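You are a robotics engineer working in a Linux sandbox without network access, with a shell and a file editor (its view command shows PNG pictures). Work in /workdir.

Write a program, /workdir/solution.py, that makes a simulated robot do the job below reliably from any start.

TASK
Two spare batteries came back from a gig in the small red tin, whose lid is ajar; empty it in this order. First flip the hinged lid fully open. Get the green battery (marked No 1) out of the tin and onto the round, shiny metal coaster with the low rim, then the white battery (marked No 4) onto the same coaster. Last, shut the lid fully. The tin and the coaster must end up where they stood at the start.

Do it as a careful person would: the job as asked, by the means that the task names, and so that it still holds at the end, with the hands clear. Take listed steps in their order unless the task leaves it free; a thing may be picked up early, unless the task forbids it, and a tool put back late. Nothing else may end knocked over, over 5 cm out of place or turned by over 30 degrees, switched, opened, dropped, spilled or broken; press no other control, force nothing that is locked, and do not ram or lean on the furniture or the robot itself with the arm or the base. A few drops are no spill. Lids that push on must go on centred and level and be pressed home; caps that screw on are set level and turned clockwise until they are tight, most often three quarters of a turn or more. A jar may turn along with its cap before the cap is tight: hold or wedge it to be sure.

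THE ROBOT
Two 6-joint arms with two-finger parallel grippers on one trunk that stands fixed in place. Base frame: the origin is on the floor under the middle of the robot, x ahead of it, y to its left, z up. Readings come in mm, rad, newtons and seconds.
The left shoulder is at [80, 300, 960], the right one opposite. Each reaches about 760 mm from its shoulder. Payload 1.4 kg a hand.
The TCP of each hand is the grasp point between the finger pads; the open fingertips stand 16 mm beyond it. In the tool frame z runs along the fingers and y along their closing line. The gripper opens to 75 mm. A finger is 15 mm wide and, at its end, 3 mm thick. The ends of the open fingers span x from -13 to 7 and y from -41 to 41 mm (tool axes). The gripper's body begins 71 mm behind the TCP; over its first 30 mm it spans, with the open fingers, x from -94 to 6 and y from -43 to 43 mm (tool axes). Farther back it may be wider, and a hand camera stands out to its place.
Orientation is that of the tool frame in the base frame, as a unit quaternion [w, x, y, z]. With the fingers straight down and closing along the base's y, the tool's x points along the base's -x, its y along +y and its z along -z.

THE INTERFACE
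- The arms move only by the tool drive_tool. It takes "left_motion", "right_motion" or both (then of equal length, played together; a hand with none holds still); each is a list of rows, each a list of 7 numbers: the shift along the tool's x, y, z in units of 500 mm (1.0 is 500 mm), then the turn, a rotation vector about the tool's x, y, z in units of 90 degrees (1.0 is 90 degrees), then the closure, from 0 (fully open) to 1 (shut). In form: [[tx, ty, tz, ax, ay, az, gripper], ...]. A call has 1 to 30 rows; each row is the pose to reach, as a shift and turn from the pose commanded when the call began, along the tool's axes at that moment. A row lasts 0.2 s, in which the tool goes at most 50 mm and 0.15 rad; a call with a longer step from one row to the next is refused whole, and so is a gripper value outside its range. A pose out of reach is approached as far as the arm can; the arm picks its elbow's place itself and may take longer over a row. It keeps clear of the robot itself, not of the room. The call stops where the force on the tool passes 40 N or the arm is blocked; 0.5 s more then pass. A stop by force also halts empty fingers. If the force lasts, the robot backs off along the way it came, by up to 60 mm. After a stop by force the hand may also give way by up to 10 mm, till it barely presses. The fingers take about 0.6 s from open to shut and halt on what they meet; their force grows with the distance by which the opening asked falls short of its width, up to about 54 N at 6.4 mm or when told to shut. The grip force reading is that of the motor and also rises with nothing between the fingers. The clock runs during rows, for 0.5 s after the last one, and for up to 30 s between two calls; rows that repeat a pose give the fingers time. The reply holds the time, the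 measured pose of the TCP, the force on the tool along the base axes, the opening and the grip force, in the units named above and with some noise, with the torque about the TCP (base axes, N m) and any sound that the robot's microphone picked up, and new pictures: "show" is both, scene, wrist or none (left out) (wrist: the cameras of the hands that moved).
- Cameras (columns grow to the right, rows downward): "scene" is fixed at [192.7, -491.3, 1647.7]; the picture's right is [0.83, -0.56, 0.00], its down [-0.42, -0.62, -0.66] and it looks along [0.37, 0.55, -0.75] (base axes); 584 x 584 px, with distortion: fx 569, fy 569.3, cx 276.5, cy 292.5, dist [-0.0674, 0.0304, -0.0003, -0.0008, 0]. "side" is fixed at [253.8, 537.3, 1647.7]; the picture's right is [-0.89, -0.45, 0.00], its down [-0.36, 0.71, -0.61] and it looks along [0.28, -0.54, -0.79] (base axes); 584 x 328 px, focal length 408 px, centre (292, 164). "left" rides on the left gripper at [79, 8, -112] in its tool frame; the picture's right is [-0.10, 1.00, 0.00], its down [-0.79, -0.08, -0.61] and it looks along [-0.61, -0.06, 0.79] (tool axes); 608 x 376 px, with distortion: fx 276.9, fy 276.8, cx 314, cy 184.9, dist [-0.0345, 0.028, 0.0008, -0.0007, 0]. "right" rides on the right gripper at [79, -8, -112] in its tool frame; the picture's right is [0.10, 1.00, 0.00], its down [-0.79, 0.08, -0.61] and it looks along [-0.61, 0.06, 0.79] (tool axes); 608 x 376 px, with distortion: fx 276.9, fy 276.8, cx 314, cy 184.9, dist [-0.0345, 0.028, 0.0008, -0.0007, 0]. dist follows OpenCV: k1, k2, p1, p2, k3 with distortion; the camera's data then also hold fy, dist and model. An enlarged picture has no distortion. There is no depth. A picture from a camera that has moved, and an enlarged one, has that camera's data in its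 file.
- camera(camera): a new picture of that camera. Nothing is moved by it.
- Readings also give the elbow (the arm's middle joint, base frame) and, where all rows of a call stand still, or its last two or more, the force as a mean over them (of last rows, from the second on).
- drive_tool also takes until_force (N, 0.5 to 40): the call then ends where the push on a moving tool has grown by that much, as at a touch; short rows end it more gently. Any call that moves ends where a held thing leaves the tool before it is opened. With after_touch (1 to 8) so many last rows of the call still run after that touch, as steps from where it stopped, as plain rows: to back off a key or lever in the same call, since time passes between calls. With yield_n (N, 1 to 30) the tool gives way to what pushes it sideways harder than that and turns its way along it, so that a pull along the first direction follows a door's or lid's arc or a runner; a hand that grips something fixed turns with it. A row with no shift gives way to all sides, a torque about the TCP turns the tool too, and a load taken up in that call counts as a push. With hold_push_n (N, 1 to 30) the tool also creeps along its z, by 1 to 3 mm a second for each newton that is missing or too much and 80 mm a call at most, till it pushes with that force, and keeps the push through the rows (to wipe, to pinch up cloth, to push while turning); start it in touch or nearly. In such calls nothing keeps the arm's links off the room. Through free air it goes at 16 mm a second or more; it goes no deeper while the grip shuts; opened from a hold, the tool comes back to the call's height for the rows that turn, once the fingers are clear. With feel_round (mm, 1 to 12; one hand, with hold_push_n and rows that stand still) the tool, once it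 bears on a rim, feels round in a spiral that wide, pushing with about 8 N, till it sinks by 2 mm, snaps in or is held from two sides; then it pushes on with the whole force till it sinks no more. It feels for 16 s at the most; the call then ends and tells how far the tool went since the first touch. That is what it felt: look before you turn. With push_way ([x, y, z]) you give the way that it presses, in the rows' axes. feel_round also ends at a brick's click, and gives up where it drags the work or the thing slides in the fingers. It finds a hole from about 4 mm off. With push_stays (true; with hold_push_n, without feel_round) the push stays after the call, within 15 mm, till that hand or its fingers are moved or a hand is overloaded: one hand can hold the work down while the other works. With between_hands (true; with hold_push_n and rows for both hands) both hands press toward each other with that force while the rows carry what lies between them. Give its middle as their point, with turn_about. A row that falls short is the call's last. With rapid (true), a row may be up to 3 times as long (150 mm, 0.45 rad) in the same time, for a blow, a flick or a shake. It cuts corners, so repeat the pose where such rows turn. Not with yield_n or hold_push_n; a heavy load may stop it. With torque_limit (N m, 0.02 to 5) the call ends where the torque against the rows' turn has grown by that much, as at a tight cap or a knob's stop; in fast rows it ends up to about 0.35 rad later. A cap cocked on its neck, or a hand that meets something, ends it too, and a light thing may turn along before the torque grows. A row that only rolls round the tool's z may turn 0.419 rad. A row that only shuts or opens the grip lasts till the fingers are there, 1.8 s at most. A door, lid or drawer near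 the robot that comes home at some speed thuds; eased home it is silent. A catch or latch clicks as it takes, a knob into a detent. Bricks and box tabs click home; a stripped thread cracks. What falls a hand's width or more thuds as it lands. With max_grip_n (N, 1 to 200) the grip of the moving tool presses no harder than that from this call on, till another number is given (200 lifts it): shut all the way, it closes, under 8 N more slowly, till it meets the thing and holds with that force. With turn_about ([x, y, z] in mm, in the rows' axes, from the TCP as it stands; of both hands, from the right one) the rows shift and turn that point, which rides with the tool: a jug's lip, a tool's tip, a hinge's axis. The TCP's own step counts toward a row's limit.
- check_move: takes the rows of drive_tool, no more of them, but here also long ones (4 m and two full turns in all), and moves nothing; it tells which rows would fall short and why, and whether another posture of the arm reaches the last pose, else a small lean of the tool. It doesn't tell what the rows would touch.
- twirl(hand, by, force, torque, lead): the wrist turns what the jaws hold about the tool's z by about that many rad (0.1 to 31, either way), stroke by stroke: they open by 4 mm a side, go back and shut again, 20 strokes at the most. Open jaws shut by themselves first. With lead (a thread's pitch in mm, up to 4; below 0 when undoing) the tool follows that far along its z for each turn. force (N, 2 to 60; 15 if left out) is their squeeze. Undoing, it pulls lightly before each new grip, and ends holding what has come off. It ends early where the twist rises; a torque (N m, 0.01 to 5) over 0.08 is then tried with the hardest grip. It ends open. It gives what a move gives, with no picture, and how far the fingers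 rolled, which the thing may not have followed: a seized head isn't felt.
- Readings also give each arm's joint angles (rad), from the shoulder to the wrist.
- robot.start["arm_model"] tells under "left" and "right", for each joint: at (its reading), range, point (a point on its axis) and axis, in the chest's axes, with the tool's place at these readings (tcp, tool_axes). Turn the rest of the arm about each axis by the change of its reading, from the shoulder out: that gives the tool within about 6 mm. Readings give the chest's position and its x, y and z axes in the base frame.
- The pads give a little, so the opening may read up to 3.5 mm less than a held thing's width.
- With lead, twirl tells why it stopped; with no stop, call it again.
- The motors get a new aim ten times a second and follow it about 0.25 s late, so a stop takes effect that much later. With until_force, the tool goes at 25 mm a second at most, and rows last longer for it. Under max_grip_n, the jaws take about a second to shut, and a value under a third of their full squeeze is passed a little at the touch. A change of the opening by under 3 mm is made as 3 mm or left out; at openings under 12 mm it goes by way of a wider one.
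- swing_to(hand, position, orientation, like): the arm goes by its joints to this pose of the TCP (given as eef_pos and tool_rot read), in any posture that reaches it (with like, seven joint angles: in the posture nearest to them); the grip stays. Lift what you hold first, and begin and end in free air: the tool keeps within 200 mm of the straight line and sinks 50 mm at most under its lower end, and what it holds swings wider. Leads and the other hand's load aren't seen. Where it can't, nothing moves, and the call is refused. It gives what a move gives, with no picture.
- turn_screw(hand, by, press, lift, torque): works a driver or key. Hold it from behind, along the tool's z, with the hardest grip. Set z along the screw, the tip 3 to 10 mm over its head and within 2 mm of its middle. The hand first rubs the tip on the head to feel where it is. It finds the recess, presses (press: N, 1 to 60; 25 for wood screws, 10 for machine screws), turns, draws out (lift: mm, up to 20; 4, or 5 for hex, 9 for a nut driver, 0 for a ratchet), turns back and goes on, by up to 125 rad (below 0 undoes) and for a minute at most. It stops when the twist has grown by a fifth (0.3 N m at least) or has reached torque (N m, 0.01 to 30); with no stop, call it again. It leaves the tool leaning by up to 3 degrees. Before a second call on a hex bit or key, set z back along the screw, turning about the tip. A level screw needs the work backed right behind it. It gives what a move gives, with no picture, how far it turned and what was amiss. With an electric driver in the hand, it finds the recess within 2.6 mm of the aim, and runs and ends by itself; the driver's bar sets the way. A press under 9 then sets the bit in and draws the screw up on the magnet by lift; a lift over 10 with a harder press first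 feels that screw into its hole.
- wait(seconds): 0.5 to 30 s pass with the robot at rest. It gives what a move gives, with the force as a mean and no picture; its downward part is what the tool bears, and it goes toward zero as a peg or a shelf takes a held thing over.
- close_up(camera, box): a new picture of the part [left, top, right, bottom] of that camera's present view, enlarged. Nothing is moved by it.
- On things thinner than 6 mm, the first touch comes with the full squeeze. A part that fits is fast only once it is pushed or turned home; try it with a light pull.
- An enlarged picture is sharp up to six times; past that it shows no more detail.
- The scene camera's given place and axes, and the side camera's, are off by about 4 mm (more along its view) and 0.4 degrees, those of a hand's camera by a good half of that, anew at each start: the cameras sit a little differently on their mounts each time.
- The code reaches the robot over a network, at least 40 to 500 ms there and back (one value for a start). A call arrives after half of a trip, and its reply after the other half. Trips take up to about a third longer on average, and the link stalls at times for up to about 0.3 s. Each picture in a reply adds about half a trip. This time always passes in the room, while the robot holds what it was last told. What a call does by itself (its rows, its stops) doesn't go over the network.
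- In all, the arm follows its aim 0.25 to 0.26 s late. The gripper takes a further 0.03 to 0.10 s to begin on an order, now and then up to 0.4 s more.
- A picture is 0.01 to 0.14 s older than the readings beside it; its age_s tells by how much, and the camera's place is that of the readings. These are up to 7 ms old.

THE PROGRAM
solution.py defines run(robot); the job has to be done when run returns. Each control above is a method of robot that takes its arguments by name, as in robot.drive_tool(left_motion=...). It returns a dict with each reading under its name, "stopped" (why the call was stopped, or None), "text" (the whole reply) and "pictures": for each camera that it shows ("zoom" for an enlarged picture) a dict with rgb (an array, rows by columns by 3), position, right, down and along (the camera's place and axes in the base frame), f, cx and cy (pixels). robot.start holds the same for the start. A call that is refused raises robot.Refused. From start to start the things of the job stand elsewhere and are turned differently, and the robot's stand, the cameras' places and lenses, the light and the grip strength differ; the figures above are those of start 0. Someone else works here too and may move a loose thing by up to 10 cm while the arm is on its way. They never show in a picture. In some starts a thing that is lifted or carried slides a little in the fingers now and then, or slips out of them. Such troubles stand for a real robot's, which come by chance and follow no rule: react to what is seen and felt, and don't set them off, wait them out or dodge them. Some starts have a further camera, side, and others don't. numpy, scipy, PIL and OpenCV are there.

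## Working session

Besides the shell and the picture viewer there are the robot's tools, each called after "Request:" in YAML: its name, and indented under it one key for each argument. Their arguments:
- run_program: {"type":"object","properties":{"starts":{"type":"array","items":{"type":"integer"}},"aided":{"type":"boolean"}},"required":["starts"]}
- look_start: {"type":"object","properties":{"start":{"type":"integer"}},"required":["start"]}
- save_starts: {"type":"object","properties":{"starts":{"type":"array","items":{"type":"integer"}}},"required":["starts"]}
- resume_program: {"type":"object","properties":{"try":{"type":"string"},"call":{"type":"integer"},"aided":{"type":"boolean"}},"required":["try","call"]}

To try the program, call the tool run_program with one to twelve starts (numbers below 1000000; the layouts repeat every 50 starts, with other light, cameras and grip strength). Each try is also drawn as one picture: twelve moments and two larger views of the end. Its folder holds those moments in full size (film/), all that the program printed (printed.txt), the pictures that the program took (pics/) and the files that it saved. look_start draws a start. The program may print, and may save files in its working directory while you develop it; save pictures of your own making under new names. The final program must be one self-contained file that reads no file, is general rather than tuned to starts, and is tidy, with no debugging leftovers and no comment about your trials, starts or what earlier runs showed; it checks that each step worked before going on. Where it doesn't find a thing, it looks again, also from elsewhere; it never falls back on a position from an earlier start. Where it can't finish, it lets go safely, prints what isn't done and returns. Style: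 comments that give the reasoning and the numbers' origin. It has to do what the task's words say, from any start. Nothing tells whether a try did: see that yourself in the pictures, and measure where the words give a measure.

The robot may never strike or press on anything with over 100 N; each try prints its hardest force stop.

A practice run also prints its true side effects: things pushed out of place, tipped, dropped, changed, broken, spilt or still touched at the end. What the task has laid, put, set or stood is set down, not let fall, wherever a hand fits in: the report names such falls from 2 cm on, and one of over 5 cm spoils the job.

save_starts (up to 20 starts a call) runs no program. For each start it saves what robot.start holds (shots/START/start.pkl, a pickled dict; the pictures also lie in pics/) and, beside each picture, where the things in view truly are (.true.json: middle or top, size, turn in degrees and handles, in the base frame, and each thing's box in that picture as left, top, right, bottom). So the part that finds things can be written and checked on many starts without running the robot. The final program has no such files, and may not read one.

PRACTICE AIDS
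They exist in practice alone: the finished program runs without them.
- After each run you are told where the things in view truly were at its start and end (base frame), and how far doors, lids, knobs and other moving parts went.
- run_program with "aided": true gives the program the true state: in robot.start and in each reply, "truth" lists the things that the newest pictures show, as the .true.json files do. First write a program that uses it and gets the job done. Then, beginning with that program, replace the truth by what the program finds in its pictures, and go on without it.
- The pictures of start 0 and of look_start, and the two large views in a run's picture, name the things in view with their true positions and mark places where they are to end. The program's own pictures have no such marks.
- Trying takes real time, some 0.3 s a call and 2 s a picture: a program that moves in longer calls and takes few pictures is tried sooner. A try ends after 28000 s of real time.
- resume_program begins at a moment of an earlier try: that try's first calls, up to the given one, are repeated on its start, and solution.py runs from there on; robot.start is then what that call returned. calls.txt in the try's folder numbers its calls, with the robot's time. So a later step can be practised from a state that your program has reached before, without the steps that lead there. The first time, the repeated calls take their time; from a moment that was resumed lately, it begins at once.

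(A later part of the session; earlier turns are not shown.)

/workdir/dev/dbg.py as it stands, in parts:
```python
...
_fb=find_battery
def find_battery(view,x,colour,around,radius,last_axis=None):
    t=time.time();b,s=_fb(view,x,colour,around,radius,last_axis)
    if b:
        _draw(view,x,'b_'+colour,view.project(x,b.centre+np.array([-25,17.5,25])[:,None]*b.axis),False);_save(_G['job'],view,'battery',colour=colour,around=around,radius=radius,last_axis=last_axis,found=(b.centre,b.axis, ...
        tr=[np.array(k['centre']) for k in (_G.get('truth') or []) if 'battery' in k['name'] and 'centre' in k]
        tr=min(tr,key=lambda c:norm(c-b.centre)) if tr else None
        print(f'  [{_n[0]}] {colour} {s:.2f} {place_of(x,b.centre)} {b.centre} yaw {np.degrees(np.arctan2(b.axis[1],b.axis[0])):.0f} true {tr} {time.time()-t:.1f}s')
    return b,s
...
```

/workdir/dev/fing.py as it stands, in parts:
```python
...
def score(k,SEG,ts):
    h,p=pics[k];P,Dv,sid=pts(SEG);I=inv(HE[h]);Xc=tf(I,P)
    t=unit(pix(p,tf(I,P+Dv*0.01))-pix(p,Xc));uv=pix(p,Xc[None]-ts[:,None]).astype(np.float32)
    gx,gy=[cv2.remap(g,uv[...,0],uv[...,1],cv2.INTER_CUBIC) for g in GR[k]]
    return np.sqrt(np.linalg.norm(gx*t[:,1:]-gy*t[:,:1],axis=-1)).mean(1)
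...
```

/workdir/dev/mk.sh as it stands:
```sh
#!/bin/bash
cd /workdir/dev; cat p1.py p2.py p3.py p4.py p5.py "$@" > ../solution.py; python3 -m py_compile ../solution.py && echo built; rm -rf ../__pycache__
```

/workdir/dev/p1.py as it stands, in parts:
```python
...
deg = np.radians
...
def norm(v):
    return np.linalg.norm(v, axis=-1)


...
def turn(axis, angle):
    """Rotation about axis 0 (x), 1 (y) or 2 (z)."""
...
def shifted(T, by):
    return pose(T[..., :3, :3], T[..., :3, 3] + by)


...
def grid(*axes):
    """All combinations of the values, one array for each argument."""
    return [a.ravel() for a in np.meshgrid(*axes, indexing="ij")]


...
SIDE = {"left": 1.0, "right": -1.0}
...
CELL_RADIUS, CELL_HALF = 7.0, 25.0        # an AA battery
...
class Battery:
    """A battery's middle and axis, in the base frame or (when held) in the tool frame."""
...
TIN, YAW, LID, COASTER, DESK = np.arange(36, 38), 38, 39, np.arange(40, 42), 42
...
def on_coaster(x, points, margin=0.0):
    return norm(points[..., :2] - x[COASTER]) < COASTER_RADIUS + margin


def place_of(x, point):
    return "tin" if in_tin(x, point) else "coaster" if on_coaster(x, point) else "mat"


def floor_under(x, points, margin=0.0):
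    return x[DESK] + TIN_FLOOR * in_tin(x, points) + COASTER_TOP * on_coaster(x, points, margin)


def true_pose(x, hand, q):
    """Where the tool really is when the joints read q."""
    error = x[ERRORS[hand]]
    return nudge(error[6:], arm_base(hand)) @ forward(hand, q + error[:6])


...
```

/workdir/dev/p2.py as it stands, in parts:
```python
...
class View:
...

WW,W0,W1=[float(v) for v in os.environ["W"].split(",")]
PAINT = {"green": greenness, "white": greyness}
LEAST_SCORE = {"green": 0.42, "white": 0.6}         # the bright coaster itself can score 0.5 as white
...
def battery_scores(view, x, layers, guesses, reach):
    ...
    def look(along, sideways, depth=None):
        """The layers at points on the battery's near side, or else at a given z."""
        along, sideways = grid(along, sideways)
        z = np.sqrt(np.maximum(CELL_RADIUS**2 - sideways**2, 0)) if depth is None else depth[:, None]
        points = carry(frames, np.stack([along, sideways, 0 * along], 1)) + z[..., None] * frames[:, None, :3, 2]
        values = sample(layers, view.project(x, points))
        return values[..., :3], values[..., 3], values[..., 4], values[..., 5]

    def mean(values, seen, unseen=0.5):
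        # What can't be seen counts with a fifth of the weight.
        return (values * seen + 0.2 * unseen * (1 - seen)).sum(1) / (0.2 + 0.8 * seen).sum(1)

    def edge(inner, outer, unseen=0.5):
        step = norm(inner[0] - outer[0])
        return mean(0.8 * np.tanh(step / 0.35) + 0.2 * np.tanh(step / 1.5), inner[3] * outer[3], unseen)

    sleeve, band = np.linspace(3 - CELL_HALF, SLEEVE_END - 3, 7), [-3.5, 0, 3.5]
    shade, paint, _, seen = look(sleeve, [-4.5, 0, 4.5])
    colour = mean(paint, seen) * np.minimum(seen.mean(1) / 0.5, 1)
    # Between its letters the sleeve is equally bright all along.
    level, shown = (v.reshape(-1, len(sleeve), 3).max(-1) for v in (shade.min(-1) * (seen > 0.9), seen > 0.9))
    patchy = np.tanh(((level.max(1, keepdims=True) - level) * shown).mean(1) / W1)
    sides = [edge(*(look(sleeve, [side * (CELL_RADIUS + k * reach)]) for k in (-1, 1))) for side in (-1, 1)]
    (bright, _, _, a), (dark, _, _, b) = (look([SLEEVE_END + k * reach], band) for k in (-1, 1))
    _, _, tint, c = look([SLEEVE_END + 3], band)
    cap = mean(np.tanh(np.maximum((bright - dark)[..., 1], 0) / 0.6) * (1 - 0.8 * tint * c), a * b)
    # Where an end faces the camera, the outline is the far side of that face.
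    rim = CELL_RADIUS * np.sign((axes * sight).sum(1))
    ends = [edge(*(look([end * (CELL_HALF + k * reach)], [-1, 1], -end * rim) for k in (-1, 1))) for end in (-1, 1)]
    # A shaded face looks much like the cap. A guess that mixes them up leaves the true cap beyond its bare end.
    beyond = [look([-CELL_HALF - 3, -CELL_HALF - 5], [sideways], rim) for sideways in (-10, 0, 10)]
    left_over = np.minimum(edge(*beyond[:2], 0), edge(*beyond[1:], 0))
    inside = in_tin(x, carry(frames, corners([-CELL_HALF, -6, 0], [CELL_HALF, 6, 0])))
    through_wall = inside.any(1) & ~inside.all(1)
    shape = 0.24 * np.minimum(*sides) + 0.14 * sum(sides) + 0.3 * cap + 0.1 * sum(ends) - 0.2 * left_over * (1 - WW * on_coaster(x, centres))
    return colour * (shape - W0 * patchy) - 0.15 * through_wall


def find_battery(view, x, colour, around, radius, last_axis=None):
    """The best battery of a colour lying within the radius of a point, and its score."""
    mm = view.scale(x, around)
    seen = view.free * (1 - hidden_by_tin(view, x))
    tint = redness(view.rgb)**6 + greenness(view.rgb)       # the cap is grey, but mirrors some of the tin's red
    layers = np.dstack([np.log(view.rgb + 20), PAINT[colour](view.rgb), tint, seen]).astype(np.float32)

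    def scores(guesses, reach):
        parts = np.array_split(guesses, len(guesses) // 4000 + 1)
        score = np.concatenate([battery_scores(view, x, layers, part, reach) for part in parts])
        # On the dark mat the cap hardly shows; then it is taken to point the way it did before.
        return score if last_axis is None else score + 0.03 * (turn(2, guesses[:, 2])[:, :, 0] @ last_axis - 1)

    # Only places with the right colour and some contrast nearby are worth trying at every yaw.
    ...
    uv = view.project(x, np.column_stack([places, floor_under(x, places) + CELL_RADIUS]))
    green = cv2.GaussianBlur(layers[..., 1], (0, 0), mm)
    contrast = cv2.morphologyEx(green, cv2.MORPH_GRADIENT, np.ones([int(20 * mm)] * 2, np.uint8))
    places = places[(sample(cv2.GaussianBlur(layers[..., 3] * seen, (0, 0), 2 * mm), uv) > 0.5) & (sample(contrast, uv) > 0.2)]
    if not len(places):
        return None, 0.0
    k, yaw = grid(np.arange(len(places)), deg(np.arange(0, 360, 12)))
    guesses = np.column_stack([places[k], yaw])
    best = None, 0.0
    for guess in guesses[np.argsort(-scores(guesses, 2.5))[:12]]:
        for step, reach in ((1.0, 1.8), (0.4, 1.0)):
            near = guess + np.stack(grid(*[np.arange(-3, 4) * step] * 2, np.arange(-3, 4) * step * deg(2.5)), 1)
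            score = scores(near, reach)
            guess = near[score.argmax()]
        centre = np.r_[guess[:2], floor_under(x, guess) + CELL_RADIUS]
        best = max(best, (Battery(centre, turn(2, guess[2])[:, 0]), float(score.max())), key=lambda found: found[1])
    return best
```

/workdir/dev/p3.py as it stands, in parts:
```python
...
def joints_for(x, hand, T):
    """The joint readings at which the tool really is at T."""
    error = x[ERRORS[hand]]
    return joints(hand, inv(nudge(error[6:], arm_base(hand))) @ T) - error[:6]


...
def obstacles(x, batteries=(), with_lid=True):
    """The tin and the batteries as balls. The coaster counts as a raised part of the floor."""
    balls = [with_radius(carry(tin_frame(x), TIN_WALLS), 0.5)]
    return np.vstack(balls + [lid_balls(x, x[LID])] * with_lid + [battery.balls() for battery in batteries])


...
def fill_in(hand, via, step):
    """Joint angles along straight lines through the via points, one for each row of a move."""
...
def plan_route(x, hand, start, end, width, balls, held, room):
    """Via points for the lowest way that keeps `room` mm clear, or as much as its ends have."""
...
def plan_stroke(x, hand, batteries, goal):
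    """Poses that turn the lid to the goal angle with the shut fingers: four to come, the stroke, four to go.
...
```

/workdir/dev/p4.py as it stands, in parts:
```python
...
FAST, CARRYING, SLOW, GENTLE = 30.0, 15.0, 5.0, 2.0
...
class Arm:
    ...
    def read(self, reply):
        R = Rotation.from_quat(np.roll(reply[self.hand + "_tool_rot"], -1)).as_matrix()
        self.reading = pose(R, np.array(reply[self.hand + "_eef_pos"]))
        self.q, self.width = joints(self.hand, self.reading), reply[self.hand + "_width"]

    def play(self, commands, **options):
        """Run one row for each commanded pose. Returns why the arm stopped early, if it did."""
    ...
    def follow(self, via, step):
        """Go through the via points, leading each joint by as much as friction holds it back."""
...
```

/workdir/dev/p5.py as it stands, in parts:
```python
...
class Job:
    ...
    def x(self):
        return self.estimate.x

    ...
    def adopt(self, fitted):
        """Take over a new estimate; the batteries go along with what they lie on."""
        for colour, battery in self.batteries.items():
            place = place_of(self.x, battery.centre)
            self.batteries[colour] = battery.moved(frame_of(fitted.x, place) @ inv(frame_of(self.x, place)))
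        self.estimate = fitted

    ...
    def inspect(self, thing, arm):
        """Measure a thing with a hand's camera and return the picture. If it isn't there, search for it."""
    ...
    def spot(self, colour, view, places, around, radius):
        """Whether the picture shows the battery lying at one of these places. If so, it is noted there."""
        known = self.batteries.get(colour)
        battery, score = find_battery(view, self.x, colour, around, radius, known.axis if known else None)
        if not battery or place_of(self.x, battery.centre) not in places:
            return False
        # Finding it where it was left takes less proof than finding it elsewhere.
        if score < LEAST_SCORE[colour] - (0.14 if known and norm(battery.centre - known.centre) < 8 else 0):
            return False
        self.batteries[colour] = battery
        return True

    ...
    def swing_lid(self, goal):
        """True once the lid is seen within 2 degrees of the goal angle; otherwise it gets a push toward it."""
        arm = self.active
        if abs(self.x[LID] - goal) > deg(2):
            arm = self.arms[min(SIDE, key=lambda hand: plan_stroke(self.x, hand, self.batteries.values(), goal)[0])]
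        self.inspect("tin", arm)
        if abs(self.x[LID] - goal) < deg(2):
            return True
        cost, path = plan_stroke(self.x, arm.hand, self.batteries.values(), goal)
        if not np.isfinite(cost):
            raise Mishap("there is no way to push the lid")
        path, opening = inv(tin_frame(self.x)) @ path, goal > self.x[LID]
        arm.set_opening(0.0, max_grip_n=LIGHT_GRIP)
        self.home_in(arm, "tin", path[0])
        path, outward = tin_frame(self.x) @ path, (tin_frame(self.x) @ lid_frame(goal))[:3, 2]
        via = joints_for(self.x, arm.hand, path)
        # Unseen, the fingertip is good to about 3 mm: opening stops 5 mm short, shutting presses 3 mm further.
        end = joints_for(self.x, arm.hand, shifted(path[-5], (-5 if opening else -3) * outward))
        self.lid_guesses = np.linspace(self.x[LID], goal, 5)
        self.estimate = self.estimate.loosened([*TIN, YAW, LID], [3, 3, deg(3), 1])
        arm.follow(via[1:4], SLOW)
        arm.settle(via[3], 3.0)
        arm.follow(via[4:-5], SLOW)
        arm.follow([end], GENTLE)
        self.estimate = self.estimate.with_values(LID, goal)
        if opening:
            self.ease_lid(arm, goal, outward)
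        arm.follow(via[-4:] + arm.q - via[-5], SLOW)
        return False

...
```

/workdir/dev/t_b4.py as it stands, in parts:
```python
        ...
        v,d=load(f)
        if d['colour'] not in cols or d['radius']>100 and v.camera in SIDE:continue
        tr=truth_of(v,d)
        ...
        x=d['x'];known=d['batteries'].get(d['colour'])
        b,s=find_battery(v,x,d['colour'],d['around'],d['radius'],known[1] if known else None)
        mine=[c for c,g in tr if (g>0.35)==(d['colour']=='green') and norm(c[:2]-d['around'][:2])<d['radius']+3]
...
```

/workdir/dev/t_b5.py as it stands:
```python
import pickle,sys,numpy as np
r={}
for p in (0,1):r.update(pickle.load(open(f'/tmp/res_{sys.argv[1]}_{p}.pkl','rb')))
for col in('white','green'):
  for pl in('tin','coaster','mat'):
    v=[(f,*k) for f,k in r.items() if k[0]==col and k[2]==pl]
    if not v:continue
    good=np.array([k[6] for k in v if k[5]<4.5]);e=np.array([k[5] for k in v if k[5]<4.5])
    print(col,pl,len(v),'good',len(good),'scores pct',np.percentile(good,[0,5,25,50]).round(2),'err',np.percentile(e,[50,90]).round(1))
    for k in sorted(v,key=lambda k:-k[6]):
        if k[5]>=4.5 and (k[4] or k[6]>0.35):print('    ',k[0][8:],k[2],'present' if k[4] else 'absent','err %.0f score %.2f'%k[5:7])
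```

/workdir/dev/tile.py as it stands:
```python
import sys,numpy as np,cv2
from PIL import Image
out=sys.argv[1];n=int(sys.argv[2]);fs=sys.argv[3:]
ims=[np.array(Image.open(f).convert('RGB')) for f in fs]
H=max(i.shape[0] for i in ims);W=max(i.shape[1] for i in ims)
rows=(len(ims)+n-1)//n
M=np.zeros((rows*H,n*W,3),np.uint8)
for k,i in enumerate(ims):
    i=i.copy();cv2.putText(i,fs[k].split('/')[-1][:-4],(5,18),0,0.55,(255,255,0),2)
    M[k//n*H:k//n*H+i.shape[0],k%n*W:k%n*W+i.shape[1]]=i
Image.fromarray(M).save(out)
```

```bash
cd /workdir/dev; python3 - <<'EOF'
s=open('p2.py').read()
s=s.replace('WW,W0,W1=[float(v) for v in os.environ["W"].split(",")]\n','')
a=s.index("    shade, paint, _, seen = look(sleeve");b=s.index("    sides = [edge(")
s=s[:a]+'''    shade, paint, _, seen = look(sleeve, [-4.5, 0, 4.5])
    colour = mean(paint, seen) * np.minimum(seen.mean(1) / 0.5, 1)
    # Between its letters the sleeve is equally bright all along, unlike a strip across the coaster's rim.
    level = (shade.min(-1) * (seen > 0.9)).reshape(-1, len(sleeve), 3).max(-1)
    patchy = np.tanh(((level.max(1, keepdims=True) - level) * (level > 0)).mean(1) / 0.3)
'''+s[b:]
s=s.replace('''    left_over = np.minimum(edge(*beyond[:2], 0), edge(*beyond[1:], 0))
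''','''    left_over = np.minimum(edge(*beyond[:2], 0), edge(*beyond[1:], 0))
    left_over[on_coaster(x, centres)] /= 2      # there it may be the rim
''')
s=s.replace(" * (1 - WW * on_coaster(x, centres))","").replace("W0 * patchy","0.3 * patchy")
s=s.replace('''def find_battery(view, x, colour, around, radius, last_axis=None):
    """The best battery of a colour lying within the radius of a point, and its score."""''','''def find_battery(view, x, colour, around, radius, last=None):
    """The best battery of a colour lying within the radius of a point, and its score.

    `last` is how it lay when last known. Finding it there again takes less proof than elsewhere.
    """''')
s=s.replace('''        return score if last_axis is None else score + 0.03 * (turn(2, guesses[:, 2])[:, :, 0] @ last_axis - 1)
''','''        return score + 0.03 * (turn(2, guesses[:, 2])[:, :, 0] @ last.axis - 1) if last else score

    def bonus(guesses):
        return 0.14 * (norm(guesses[..., :2] - last.centre[:2]) < 8) if last else 0.0
''')
s=s.replace("guesses[np.argsort(-scores(guesses, 2.5))[:12]]:","guesses[np.argsort(-scores(guesses, 2.5) - bonus(guesses) / 2)[:16]]:")
s=s.replace('''        best = max(best, (Battery(centre, turn(2, guess[2])[:, 0]), float(score.max())), key=lambda found: found[1])
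''','''        found = Battery(centre, turn(2, guess[2])[:, 0]), float(score.max() + bonus(guess))
        best = max(best, found, key=lambda found: found[1])
''')
open('p2.py','w').write(s)
s=open('p5.py').read()
a=s.index("        known = self.batteries.get(colour)");b=s.index("        self.batteries[colour] = battery\n        return True")
s=s[:a]+'''        battery, score = find_battery(view, self.x, colour, around, radius, self.batteries.get(colour))
        if score < LEAST_SCORE[colour] or place_of(self.x, battery.centre) not in places:
            return False
'''+s[b:]
open('p5.py','w').write(s)
s=open('t_b4.py').read()
s=s.replace("known[1] if known else None)","Battery(*known) if known and not os.environ.get('NOPRIOR') else None)")
s=s.replace("        if d['colour'] not in cols","        if os.environ.get('SWAP'):d['colour']={'green':'white','white':'green'}[d['colour']]\n        if d['colour'] not in cols")
open('t_b4.py','w').write(s)
s=open('dbg.py').read()
s=s.replace("def find_battery(view,x,colour,around,radius,last_axis=None):\n    t=time.time();b,s=_fb(view,x,colour,around,radius,last_axis)","def find_battery(view,x,colour,around,radius,last=None):\n    t=time.time();b,s=_fb(view,x,colour,around,radius,last)").replace("last_axis=last_axis,","")
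open('dbg.py','w').write(s)
EOF
python3 t_b4.py 0 a white green & python3 t_b4.py 1 a white green; wait; python3 t_b5.py a; echo SWAP; export SWAP=1 NOPRIOR=1;  python3 t_b4.py 0 b white green & python3 t_b4.py 1 b white green; wait; python3 t_b5.py b 2>&1 | head -70
```

```text
white tin 137 good 129 scores pct [0.71 0.76 0.83 0.93] err [0.9 1.5]
     015_start4/v22.pkl right present err 10 score 0.74
     015_start4/v34.pkl right present err 10 score 0.73
     015_start4/v28.pkl right present err 10 score 0.73
     015_start4/v16.pkl right present err 10 score 0.73
white coaster 105 good 100 scores pct [0.58 0.66 0.81 0.92] err [0.8 1.3]
     012_start0/v14.pkl left absent err 99 score 0.36
white mat 35 good 33 scores pct [0.74 0.82 1.01 1.02] err [1.1 2.9]
     014_start2/v52.pkl left present err 6 score 1.03
     032_start52/v82.pkl scene present err 5 score 0.93
green tin 77 good 77 scores pct [0.63 0.72 0.79 0.85] err [0.7 1.1]
green coaster 187 good 185 scores pct [0.45 0.5  0.67 0.79] err [0.8 1.4]
     017_start0/v138.pkl right present err 5 score 0.51
     017_start0/v134.pkl right present err 7 score 0.47
green mat 110 good 99 scores pct [0.3  0.44 0.6  0.87] err [1.2 3.1]
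     014_start2/v25.pkl left present err 5 score 0.97
     012_start0/v32.pkl left present err 5 score 0.87
     012_start0/v34.pkl left present err 5 score 0.86
     012_start0/v36.pkl left present err 6 score 0.86
     012_start0/v31.pkl left present err 5 score 0.84
     021_start3/v31.pkl right absent err 99 score 0.83
     017_start48/v122.pkl right absent err 99 score 0.57
SWAP
white tin 77 good 77 scores pct [0.71 0.74 0.79 0.82] err [0.9 1.5]
white coaster 187 good 95 scores pct [0.51 0.56 0.69 0.78] err [0.8 1.2]
     017_start0/v91.pkl right present err 25 score 0.67
     032_start94/v81.pkl left present err 21 score 0.64
     032_start94/v84.pkl left present err 21 score 0.63
     017_start6/v30.pkl left absent err 99 score 0.51
     017_start6/v34.pkl left absent err 99 score 0.50
     019_start48/v78.pkl right present err 14 score 0.47
     019_start48/v81.pkl right present err 15 score 0.47
     017_start0/v73.pkl left absent err 99 score 0.44
     021_start0/v46.pkl left absent err 99 score 0.44
     021_start31/v37.pkl left absent err 99 score 0.44
     021_start0/v41.pkl left absent err 99 score 0.43
     021_start31/v31.pkl left absent err 99 score 0.43
     025_start148/v52.pkl left absent err 99 score 0.43
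     021_start31/v33.pkl left absent err 99 score 0.42
     025_start148/v47.pkl left absent err 99 score 0.41
     032_start94/v49.pkl left absent err 99 score 0.41
     032_start94/v54.pkl left absent err 99 score 0.40
     017_start11/v52.pkl right absent err 99 score 0.40
     014_start2/v37.pkl left absent err 99 score 0.40
     017_start0/v69.pkl right absent err 99 score 0.39
     017_start11/v40.pkl right absent err 99 score 0.39
     014_start2/v41.pkl left absent err 99 score 0.39
     019_start48/v51.pkl left absent err 99 score 0.39
     021_start14/v33.pkl left absent err 99 score 0.39
     021_start0/v51.pkl right absent err 99 score 0.38
     025_start135/v55.pkl left absent err 99 score 0.38
     014_start2/v51.pkl left absent err 99 score 0.38
     019_start48/v60.pkl left absent err 99 score 0.37
     021_start0/v37.pkl right absent err 99 score 0.37
     021_start0/v35.pkl right absent err 99 score 0.37
     017_start0/v46.pkl right absent err 99 score 0.37
     021_start3/v50.pkl right absent err 99 score 0.37
     021_start3/v55.pkl right absent err 99 score 0.36
     032_start52/v45.pkl right absent err 99 score 0.36
     032_start57/v66.pkl left absent err 99 score 0.36
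     019_start48/v47.pkl right absent err 99 score 0.36
     032_start52/v47.pkl right absent err 99 score 0.36
     019_start48/v45.pkl right absent err 99 score 0.36
     032_start57/v76.pkl right absent err 99 score 0.36
     025_start148/v41.pkl right absent err 99 score 0.36
     025_start135/v50.pkl left absent err 99 score 0.35
     017_start0/v58.pkl right absent err 99 score 0.35
     025_start135/v60.pkl right absent err 99 score 0.35
     025_start148/v43.pkl right absent err 99 score 0.35
     017_start0/v81.pkl right absent err 99 score 0.35
white mat 110 good 11 scores pct [0.84 0.84 0.86 0.86] err [1.2 1.7]
     017_start0/v161.pkl scene present err 86 score 0.54
     017_start0/v147.pkl scene present err 86 score 0.54
     017_start0/v114.pkl scene present err 88 score 0.53
     017_start0/v100.pkl scene present err 88 score 0.53
     017_start0/v59.pkl scene present err 97 score 0.51
     017_start0/v50.pkl side present err 107 score 0.51
     017_start0/v60.pkl side present err 249 score 0.48
     017_start0/v36.pkl side present err 114 score 0.46
     021_start1/v47.pkl right absent err 99 score 0.44
     017_start48/v39.pkl right absent err 99 score 0.44
     017_start48/v42.pkl right absent err 99 score 0.44
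     017_start48/v52.pkl right absent err 99 score 0.44
     017_start48/v97.pkl right absent err 99 score 0.44
     017_start48/v114.pkl right absent err 99 score 0.42
     017_start48/v132.pkl right absent err 99 score 0.42
     017_start48/v80.pkl right absent err 99 score 0.42
     017_start48/v55.pkl right absent err 99 score 0.41
     017_start48/v49.pkl scene present err 296 score 0.41
     017_start48/v93.pkl right absent err 99 score 0.41
     017_start48/v59.pkl scene present err 296 score 0.41
     017_start48/v62.pkl right absent err 99 score 0.40
     017_start48/v101.pkl scene present err 295 score 0.40
```

```bash
cd /workdir/dev; python3 - <<'EOF'
s=open('p2.py').read()
a=s.index("    best = None, 0.0\n    for guess in guesses")
s=s[:a]+'''    found = []
    for guess in guesses[np.argsort(-scores(guesses, 2.5) - bonus(guesses) / 2)[:16]]:
        for step, reach in ((1.0, 1.8), (0.4, 1.0)):
            near = guess + np.stack(grid(*[np.arange(-3, 4) * step] * 2, np.arange(-3, 4) * step * deg(2.5)), 1)
            score = scores(near, reach)
            guess = near[score.argmax()]
        found.append((guess, score.max()))
    # Only half of the bonus counts against rival guesses, so that a mistake is not kept up for ever.
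    guess, score = max(found, key=lambda entry: entry[1] + bonus(entry[0]) / 2)
    centre = np.r_[guess[:2], floor_under(x, guess) + CELL_RADIUS]
    return Battery(centre, turn(2, guess[2])[:, 0]), float(score + bonus(guess))
'''
open('p2.py','w').write(s)
s=open('p5.py').read()
s=s.replace('''        """True once the lid is seen within 2 degrees of the goal angle; otherwise it gets a push toward it."""
        arm = self.active
        if abs(self.x[LID] - goal) > deg(2):
            arm = self.arms[min(SIDE, key=lambda hand: plan_stroke(self.x, hand, self.batteries.values(), goal)[0])]
        self.inspect("tin", arm)
        if abs(self.x[LID] - goal) < deg(2):
            return True
''','''        """True once the lid is seen to be at the goal angle; otherwise it gets a push toward it."""
        def there():
            # A picture tells the angle to about 0.6 degrees; only the shut lid can be pressed against its stop.
            return self.x[LID] > goal - deg(1.5) if goal else self.x[LID] < deg(0.8)

        arm = self.active
        if not there():
            arm = self.arms[min(SIDE, key=lambda hand: plan_stroke(self.x, hand, self.batteries.values(), goal)[0])]
        self.inspect("tin", arm)
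        if there():
            return True
''')
s=s.replace('''        # Unseen, the fingertip is good to about 3 mm: opening stops 5 mm short, shutting presses 3 mm further.
        end = joints_for(self.x, arm.hand, shifted(path[-5], (-5 if opening else -3) * outward))
''','''        # Unseen, the fingertip is good to about 4 mm: opening stops 5 mm short, shutting aims 6 mm further (3 N).
        end = joints_for(self.x, arm.hand, shifted(path[-5], (-5 if opening else -6) * outward))
''')
open('p5.py','w').write(s)
EOF
python3 t_b4.py 0 a white green & python3 t_b4.py 1 a white green; wait; python3 t_b5.py a; grep -h -B1 "Done: shut the lid" ../runs/0[12]*/printed.txt ../runs/03*/printed.txt | grep -o "lid -*[0-9.]* " | tr '\n' ' '; echo;  grep -h -B1 "Done: open the lid" ../runs/0[12]*/printed.txt ../runs/03*/printed.txt | grep -o "lid -*[0-9.]* " | tr '\n' ' '
```

```text
white tin 137 good 133 scores pct [0.7  0.73 0.83 0.92] err [0.9 1.5]
white coaster 105 good 100 scores pct [0.58 0.66 0.81 0.92] err [0.8 1.3]
     012_start0/v14.pkl left absent err 99 score 0.36
white mat 35 good 33 scores pct [0.74 0.82 1.01 1.02] err [1.1 2.9]
     014_start2/v52.pkl left present err 6 score 1.03
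     032_start52/v82.pkl scene present err 5 score 0.93
green tin 77 good 77 scores pct [0.63 0.72 0.79 0.85] err [0.7 1.1]
green coaster 187 good 185 scores pct [0.44 0.5  0.67 0.79] err [0.8 1.4]
     017_start0/v138.pkl right present err 5 score 0.51
     017_start0/v134.pkl right present err 7 score 0.47
green mat 110 good 99 scores pct [0.3  0.44 0.6  0.87] err [1.2 3.1]
     014_start2/v25.pkl left present err 5 score 0.97
     012_start0/v32.pkl left present err 5 score 0.87
     012_start0/v34.pkl left present err 5 score 0.86
     012_start0/v36.pkl left present err 6 score 0.86
     012_start0/v31.pkl left present err 5 score 0.84
     021_start3/v31.pkl right absent err 99 score 0.83
     017_start48/v122.pkl right absent err 99 score 0.57
lid 0.4  lid -0.2  lid -0.6  lid -0.4  lid -0.3  lid 0.6  lid -0.0  lid -0.4  lid -0.2  lid -0.4  lid -0.1  lid 0.2  lid -0.4  lid -0.5  lid 0.5  lid 0.2  lid -0.4  lid -0.3  lid -0.6  lid 1.8  lid -0.6  
lid 113.6  lid 114.6  lid 113.2  lid 115.6  lid 115.8  lid 115.3  lid 113.6  lid 114.1  lid 114.1  lid 114.0  lid 113.5  lid 114.2  lid 113.5  lid 114.1  lid 114.1  lid 113.1  lid 112.9  lid 114.8  lid 114.8  lid 114.3  lid 114.0  lid 113.5  lid 113.5  lid 113.8  lid 114.1  lid 114.2  lid 113.8  lid 114.3  lid 113.7  lid 113.8  
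```

```bash
cd /workdir/dev; sed -i 's/self.x\[LID\] < deg(0.8)/self.x[LID] < deg(1)/' p5.py; grep -c "" ../runs/0[123]*/printed.txt | head -0; grep "Trying" ../runs/01[6-9]*/printed.txt ../runs/02*/printed.txt ../runs/03*/printed.txt | sort | uniq -c | cut -c1-170; grep -n -B6 -A16 "Trying" ../runs/032_start57/printed.txt | cut -c1-170; ls ../runs/032_start57/ | grep -v "^[dv][0-9]"
```

```text
      6 ../runs/017_start0/printed.txt:Trying again: the battery or the coaster is out of reach
      1 ../runs/017_start0/printed.txt:Trying again: the fingers closed to 0 mm instead of on the green battery
      6 ../runs/017_start0/printed.txt:Trying again: the green battery was not found
      1 ../runs/017_start11/printed.txt:Trying again: the tin was not seen where it was expected
      7 ../runs/017_start48/printed.txt:Trying again: the battery or the coaster is out of reach
      3 ../runs/017_start48/printed.txt:Trying again: the green battery was not found
      1 ../runs/019_start48/printed.txt:Trying again: the white battery was not found
     10 ../runs/021_start1/printed.txt:Trying again: the green battery or the coaster is out of reach
      1 ../runs/021_start3/printed.txt:Trying again: the fingers closed to 0 mm instead of on the green battery
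      1 ../runs/025_start101/printed.txt:Trying again: the tin was not seen where it was expected
      1 ../runs/025_start135/printed.txt:Trying again: the coaster was not seen where it was expected
      1 ../runs/032_start57/printed.txt:Trying again: the coaster was not seen where it was expected
77-  [37] fit coaster side q 0.88 s 0.1 tin [619.1 103.2] yaw -38.5 lid 114.4 co [736.2 -29. ] desk 933.1 0.1s
78-  [38] fit coaster side q 0.56 s 0.2 tin [619.1 103.2] yaw -38.5 lid 114.4 co [418.6 -19.6] desk 933.1 0.1s
79-  [39] fit coaster side q 0.53 s 0.1 tin [619.1 103.2] yaw -38.5 lid 114.4 co [438.8 -84.6] desk 933.1 0.1s
80-  [40] fit coaster right q 0.67 s 0.8 tin [619.3 103. ] yaw -38.6 lid 114.4 co [739.3 -29.9] desk 933.2 0.3s
81-  [41] fit coaster right q 0.00 s 0.0 tin [619.1 103.2] yaw -38.5 lid 114.4 co [628. 100.] desk 933.1 0.1s
82-  [42] fit coaster right q 0.00 s 0.0 tin [619.1 103.2] yaw -38.5 lid 114.4 co [652. 156.] desk 933.1 0.1s
83:Trying again: the coaster was not seen where it was expected
84-    right to [ 530.2   -9.4 1033.8] miss [ 2.  -0.8  3.4] w 74.9 t 148.4 F [-4.5, -3.3, -2.8]
85-  [43] fit tin right q 0.81 s 2.3 tin [618.6 101.6] yaw -39.9 lid 114.4 co [736. -30.] desk 932.6 0.1s
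86-  [44] fit coaster right q 0.00 s 0.0 tin [618.6 101.6] yaw -39.9 lid 114.4 co [736. -30.] desk 932.6 0.0s
87-  [45] green 0.87 mat [576.7  10.3 939.6] yaw 0 true [578.  11. 940.] 0.2s
88-PLAN right 50/21 -> right 50/21 0.8s
89-    right to [ 579.6  -69.7 1093.4] miss [-0.2  0.5  3.3] w 74.9 t 153.4 F [6.1, 4.9, 2.6]
90-  [46] fit coaster right q 1.00 s 1.8 tin [617.6 103.7] yaw -39.8 lid 114.4 co [735.8 -30.2] desk 932.5 0.0s
91-    right to [ 532.2  -14.9 1036.6] miss [-0.6  0.2  1.2] w 74.9 t 156.8 F [-3.4, -3.6, -1.1]
92-  [47] fit tin right q 0.84 s 1.4 tin [617.  104.4] yaw -39.8 lid 114.4 co [735.7 -30.4] desk 932.4 0.1s
93-  [48] fit coaster right q 0.00 s 0.0 tin [617.  104.4] yaw -39.8 lid 114.4 co [735.7 -30.4] desk 932.4 0.0s
94-  [49] green 0.86 mat [575.4  12.8 939.4] yaw 0 true [578.  11. 940.] 0.2s
95-PICK green cost 4.9 w 32.0 at [546.7  12.8 947.7]
96-    open 32.0 -> 32.2 t 159.6
97-    right to [548.1  14.3 984.8] miss [0.4 1.2 4.6] w 32.2 t 166.3 F [0.6, 0.6, 0.5]
98-    right to [548.1  14.3 984.8] miss [0.6 0.5 6.8] w 32.2 t 168.1 F [5.1, 4.8, 1.4]
99-    right to [548.1  14.3 984.8] miss [1.2 0.8 4.2] w 32.2 t 169.8 F [1.5, 1.1, -1.4]
calls.txt
film
film.png
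pics
printed.txt
solution.py
```

```bash
cd /workdir/runs; for r in 017_start11 021_start3 025_start101 025_start135; do echo == $r; grep -B12 -A3 "Trying" $r/printed.txt | grep -v "^    \(left\|right\) to" | cut -c1-150; done; sed -n 68,76p 032_start57/printed.txt | cut -c1-150;  python3 ../dev/tile.py /tmp/a.png 2 032_start57/d33_* 032_start57/d40_*
```

```text
== 017_start11
    open 16.3 -> 16.0 t 95.8
  [24] fit tin left q 0.93 s 1.3 tin [576.2 100.8] yaw -40.6 lid 114.9 co [686.4 -47. ] desk 932.2 0.1s
  [25] fit coaster left q 1.00 s 0.6 tin [575.9 100.4] yaw -40.7 lid 114.9 co [686.4 -47.1] desk 932.2 0.0s
  [26] green 0.88 mat [549.9   1.7 939.2] yaw -16 true [545.   3. 940.] 0.2s
PLAN right 43/15 -> right 43/15 1.4s
  [27] fit tin right q 0.66 s 3.2 tin [573.9 100.3] yaw -40.5 lid 114.9 co [684.9 -47.2] desk 932.9 0.1s
  [28] fit tin scene q 1.00 s 0.8 tin [575.2  99.8] yaw -39.9 lid 115.7 co [686.3 -47.2] desk 932.3 0.2s
Trying again: the tin was not seen where it was expected
  [29] fit tin right q 0.71 s 4.5 tin [572.8  98.9] yaw -39.9 lid 114.9 co [683.9 -48. ] desk 932.4 0.1s
  [30] fit coaster right q 0.00 s 0.0 tin [572.8  98.9] yaw -39.9 lid 114.9 co [683.9 -48. ] desk 932.4 0.0s
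== 021_start3
  [26] fit tin right q 0.88 s 1.4 tin [626.    2.4] yaw -39.9 lid 114.5 co [752.6 -67.2] desk 932.6 0.1s
  [27] fit coaster right q 1.00 s 0.4 tin [626.1   2.4] yaw -39.9 lid 114.5 co [752.6 -67.2] desk 932.6 0.1s
  [28] green 0.88 mat [592.8 -83.7 939.6] yaw -18 true [585. -85. 940.] 0.3s
PICK green cost 4.9 w 32.0 at [565.5 -75.  947.9]
    open 32.0 -> 31.9 t 140.0
    open 0.0 -> 0.0 t 154.2
    open 32.0 -> 31.9 t 155.4
Trying again: the fingers closed to 0 mm instead of on the green battery
  [29] fit tin right q 1.00 s 1.4 tin [626.3   1.7] yaw -40.0 lid 114.5 co [752.5 -67.2] desk 932.8 0.1s
== 025_start101
  [6] fit tin side q 0.99 s 6.6 tin [628.6 103.2] yaw -40.0 lid 29.8 co [0. 0.] desk 933.5 0.1s
  [7] fit coaster scene q 1.00 s 0.4 tin [629.2 102.9] yaw -40.0 lid 36.0 co [778.5 -56.8] desk 931.9 0.2s
  [8] fit coaster scene q 1.00 s 0.2 tin [629.1 102.7] yaw -40.0 lid 36.0 co [778.2 -56.8] desk 931.6 0.0s
  [9] fit coaster side q 1.00 s 1.1 tin [623.1  99.4] yaw -40.1 lid 36.1 co [779.9 -56.1] desk 931.3 0.0s
Done: find the tin and the coaster
  [10] fit tin right q 0.95 s 7.3 tin [623.8  98.6] yaw -40.1 lid 29.6 co [780.6 -56.9] desk 931.6 0.1s
  [11] fit tin scene q 0.90 s 6.3 tin [623.2 100.7] yaw -40.3 lid 29.6 co [779.6 -55.8] desk 931.2 0.3s
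  [12] fit tin scene q 0.28 s 4.5 tin [525.  386.5] yaw -145.8 lid 32.1 co [779.9 -56.1] desk 931.4 0.3s
  [13] fit tin scene q 0.04 s 0.8 tin [ 426.4 -192.9] yaw -356.6 lid 29.8 co [779.9 -56.1] desk 931.3 0.2s
  [14] fit tin side q 0.99 s 0.2 tin [623.2  99.5] yaw -40.1 lid 29.7 co [780.1 -56.1] desk 931.4 0.2s
Trying again: the tin was not seen where it was expected
== 025_start135
  [22] fit tin left q 0.00 s 0.0 tin [622.2  96.8] yaw -40.0 lid 114.2 co [766.2 -11.1] desk 933.2 0.0s
  [23] fit coaster left q 0.00 s 0.0 tin [622.2  96.8] yaw -40.0 lid 114.2 co [766.2 -11.1] desk 933.2 0.0s
  [24] green 0.86 mat [591.8  -7.7 940.2] yaw -17 true [592.  -3. 940.] 0.3s
PLAN right 50/21 -> right 50/21 0.9s
  [25] fit tin right q 0.81 s 3.0 tin [620.6  96.3] yaw -41.0 lid 114.2 co [765.3 -11.3] desk 933.8 0.1s
  [26] fit coaster right q 0.62 s 1.3 tin [619.5  97.4] yaw -40.7 lid 114.1 co [765.7 -11.2] desk 934.2 0.2s
  [27] fit coaster scene q 1.00 s 0.3 tin [620.6  96.2] yaw -41.0 lid 114.2 co [765.3 -11.4] desk 933.7 0.1s
Trying again: the coaster was not seen where it was expected
  [28] fit tin right q 0.88 s 1.1 tin [620.2  95.5] yaw -41.2 lid 114.2 co [765.  -11.8] desk 933.6 0.2s
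  [29] fit coaster right q 0.00 s 0.0 tin [620.2  95.5] yaw -41.2 lid 114.2 co [765.  -11.8] desk 933.6 0.0s
    left to [ 428.1  300.8 1060. ] miss [-0.2 -0.1 -0.1] w 74.9 t 124.6 F [3.0, -0.9, 2.1]
    right to [ 428.8 -296.6 1060. ] miss [ 1.6 -1.   0.4] w 74.9 t 128.6 F [4.1, 0.5, 2.7]
    right to [ 514.1   58.4 1057.6] miss [ 1.9 -2.   0.7] w 74.9 t 136.6 F [-2.6, -4.1, -2.2]
  [32] fit tin right q 0.89 s 1.5 tin [619.1 103.2] yaw -38.5 lid 114.4 co [736.3 -29. ] desk 933.1 0.1s
    right to [ 637.2  -80.  1045.9] miss [-1.   1.7  4.3] w 74.9 t 140.1 F [6.0, 3.5, 0.4]
  [33] fit coaster right q 0.64 s 1.3 tin [618.  102.8] yaw -38.5 lid 114.4 co [736.9 -29.2] desk 933.3 0.1s
  [34] fit coaster scene q 0.88 s 0.2 tin [619.1 103.1] yaw -38.5 lid 114.4 co [736.3 -29.1] desk 933.1 0.1s
  [35] fit coaster scene q 0.53 s 0.3 tin [619.1 103.2] yaw -38.5 lid 114.4 co [ 596.5 -263.1] desk 933.1 0.1s
  [36] fit coaster scene q 0.54 s 0.3 tin [619.1 103.2] yaw -38.5 lid 114.4 co [ 606.2 -270.9] desk 933.0 0.1s
```

View /tmp/a.png

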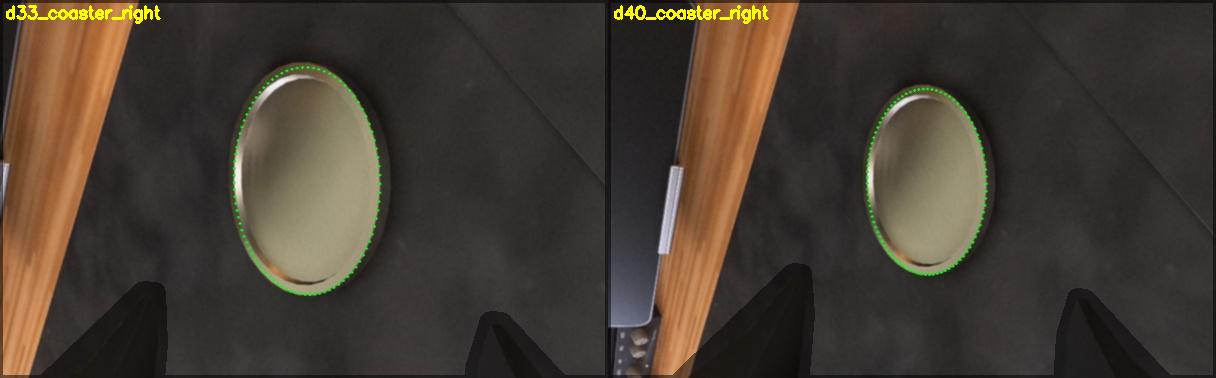

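```bash
cd /workdir/dev; cat > inj.py <<'EOF'
# development only: let the battery go at chosen moments, to try the recovery
_S={'n':0}
def _drop(arm):
    print('DROP at',true_pose(_G['job'].x,arm.hand,arm.q)[:3,3])
    arm.closure=0.7;arm.play([arm.command]*3);arm.closure=1.0;arm.play([arm.command]*3)
_tr=Job.travel
def _travel(self,arm,q,room=15.0):
    if arm.held:
        _S['n']+=1
        what=PLAN.get(_S['n'])
        if what is not None:
            via = plan_route(self.x, arm.hand, arm.q, q, max(arm.width, 0), self.obstacles(), arm.held, room)
            path=fill_in(arm.hand,via,CARRYING);k=int(what*len(path))
            if k:arm.follow(list(path[:k]),CARRYING)
            _drop(arm)
    _tr(self,arm,q,room)
Job.travel=_travel
PLAN={1:0.0,2:0.7,5:0.0}
EOF
./mk.sh dbg.py inj.py
```

```text
built
```

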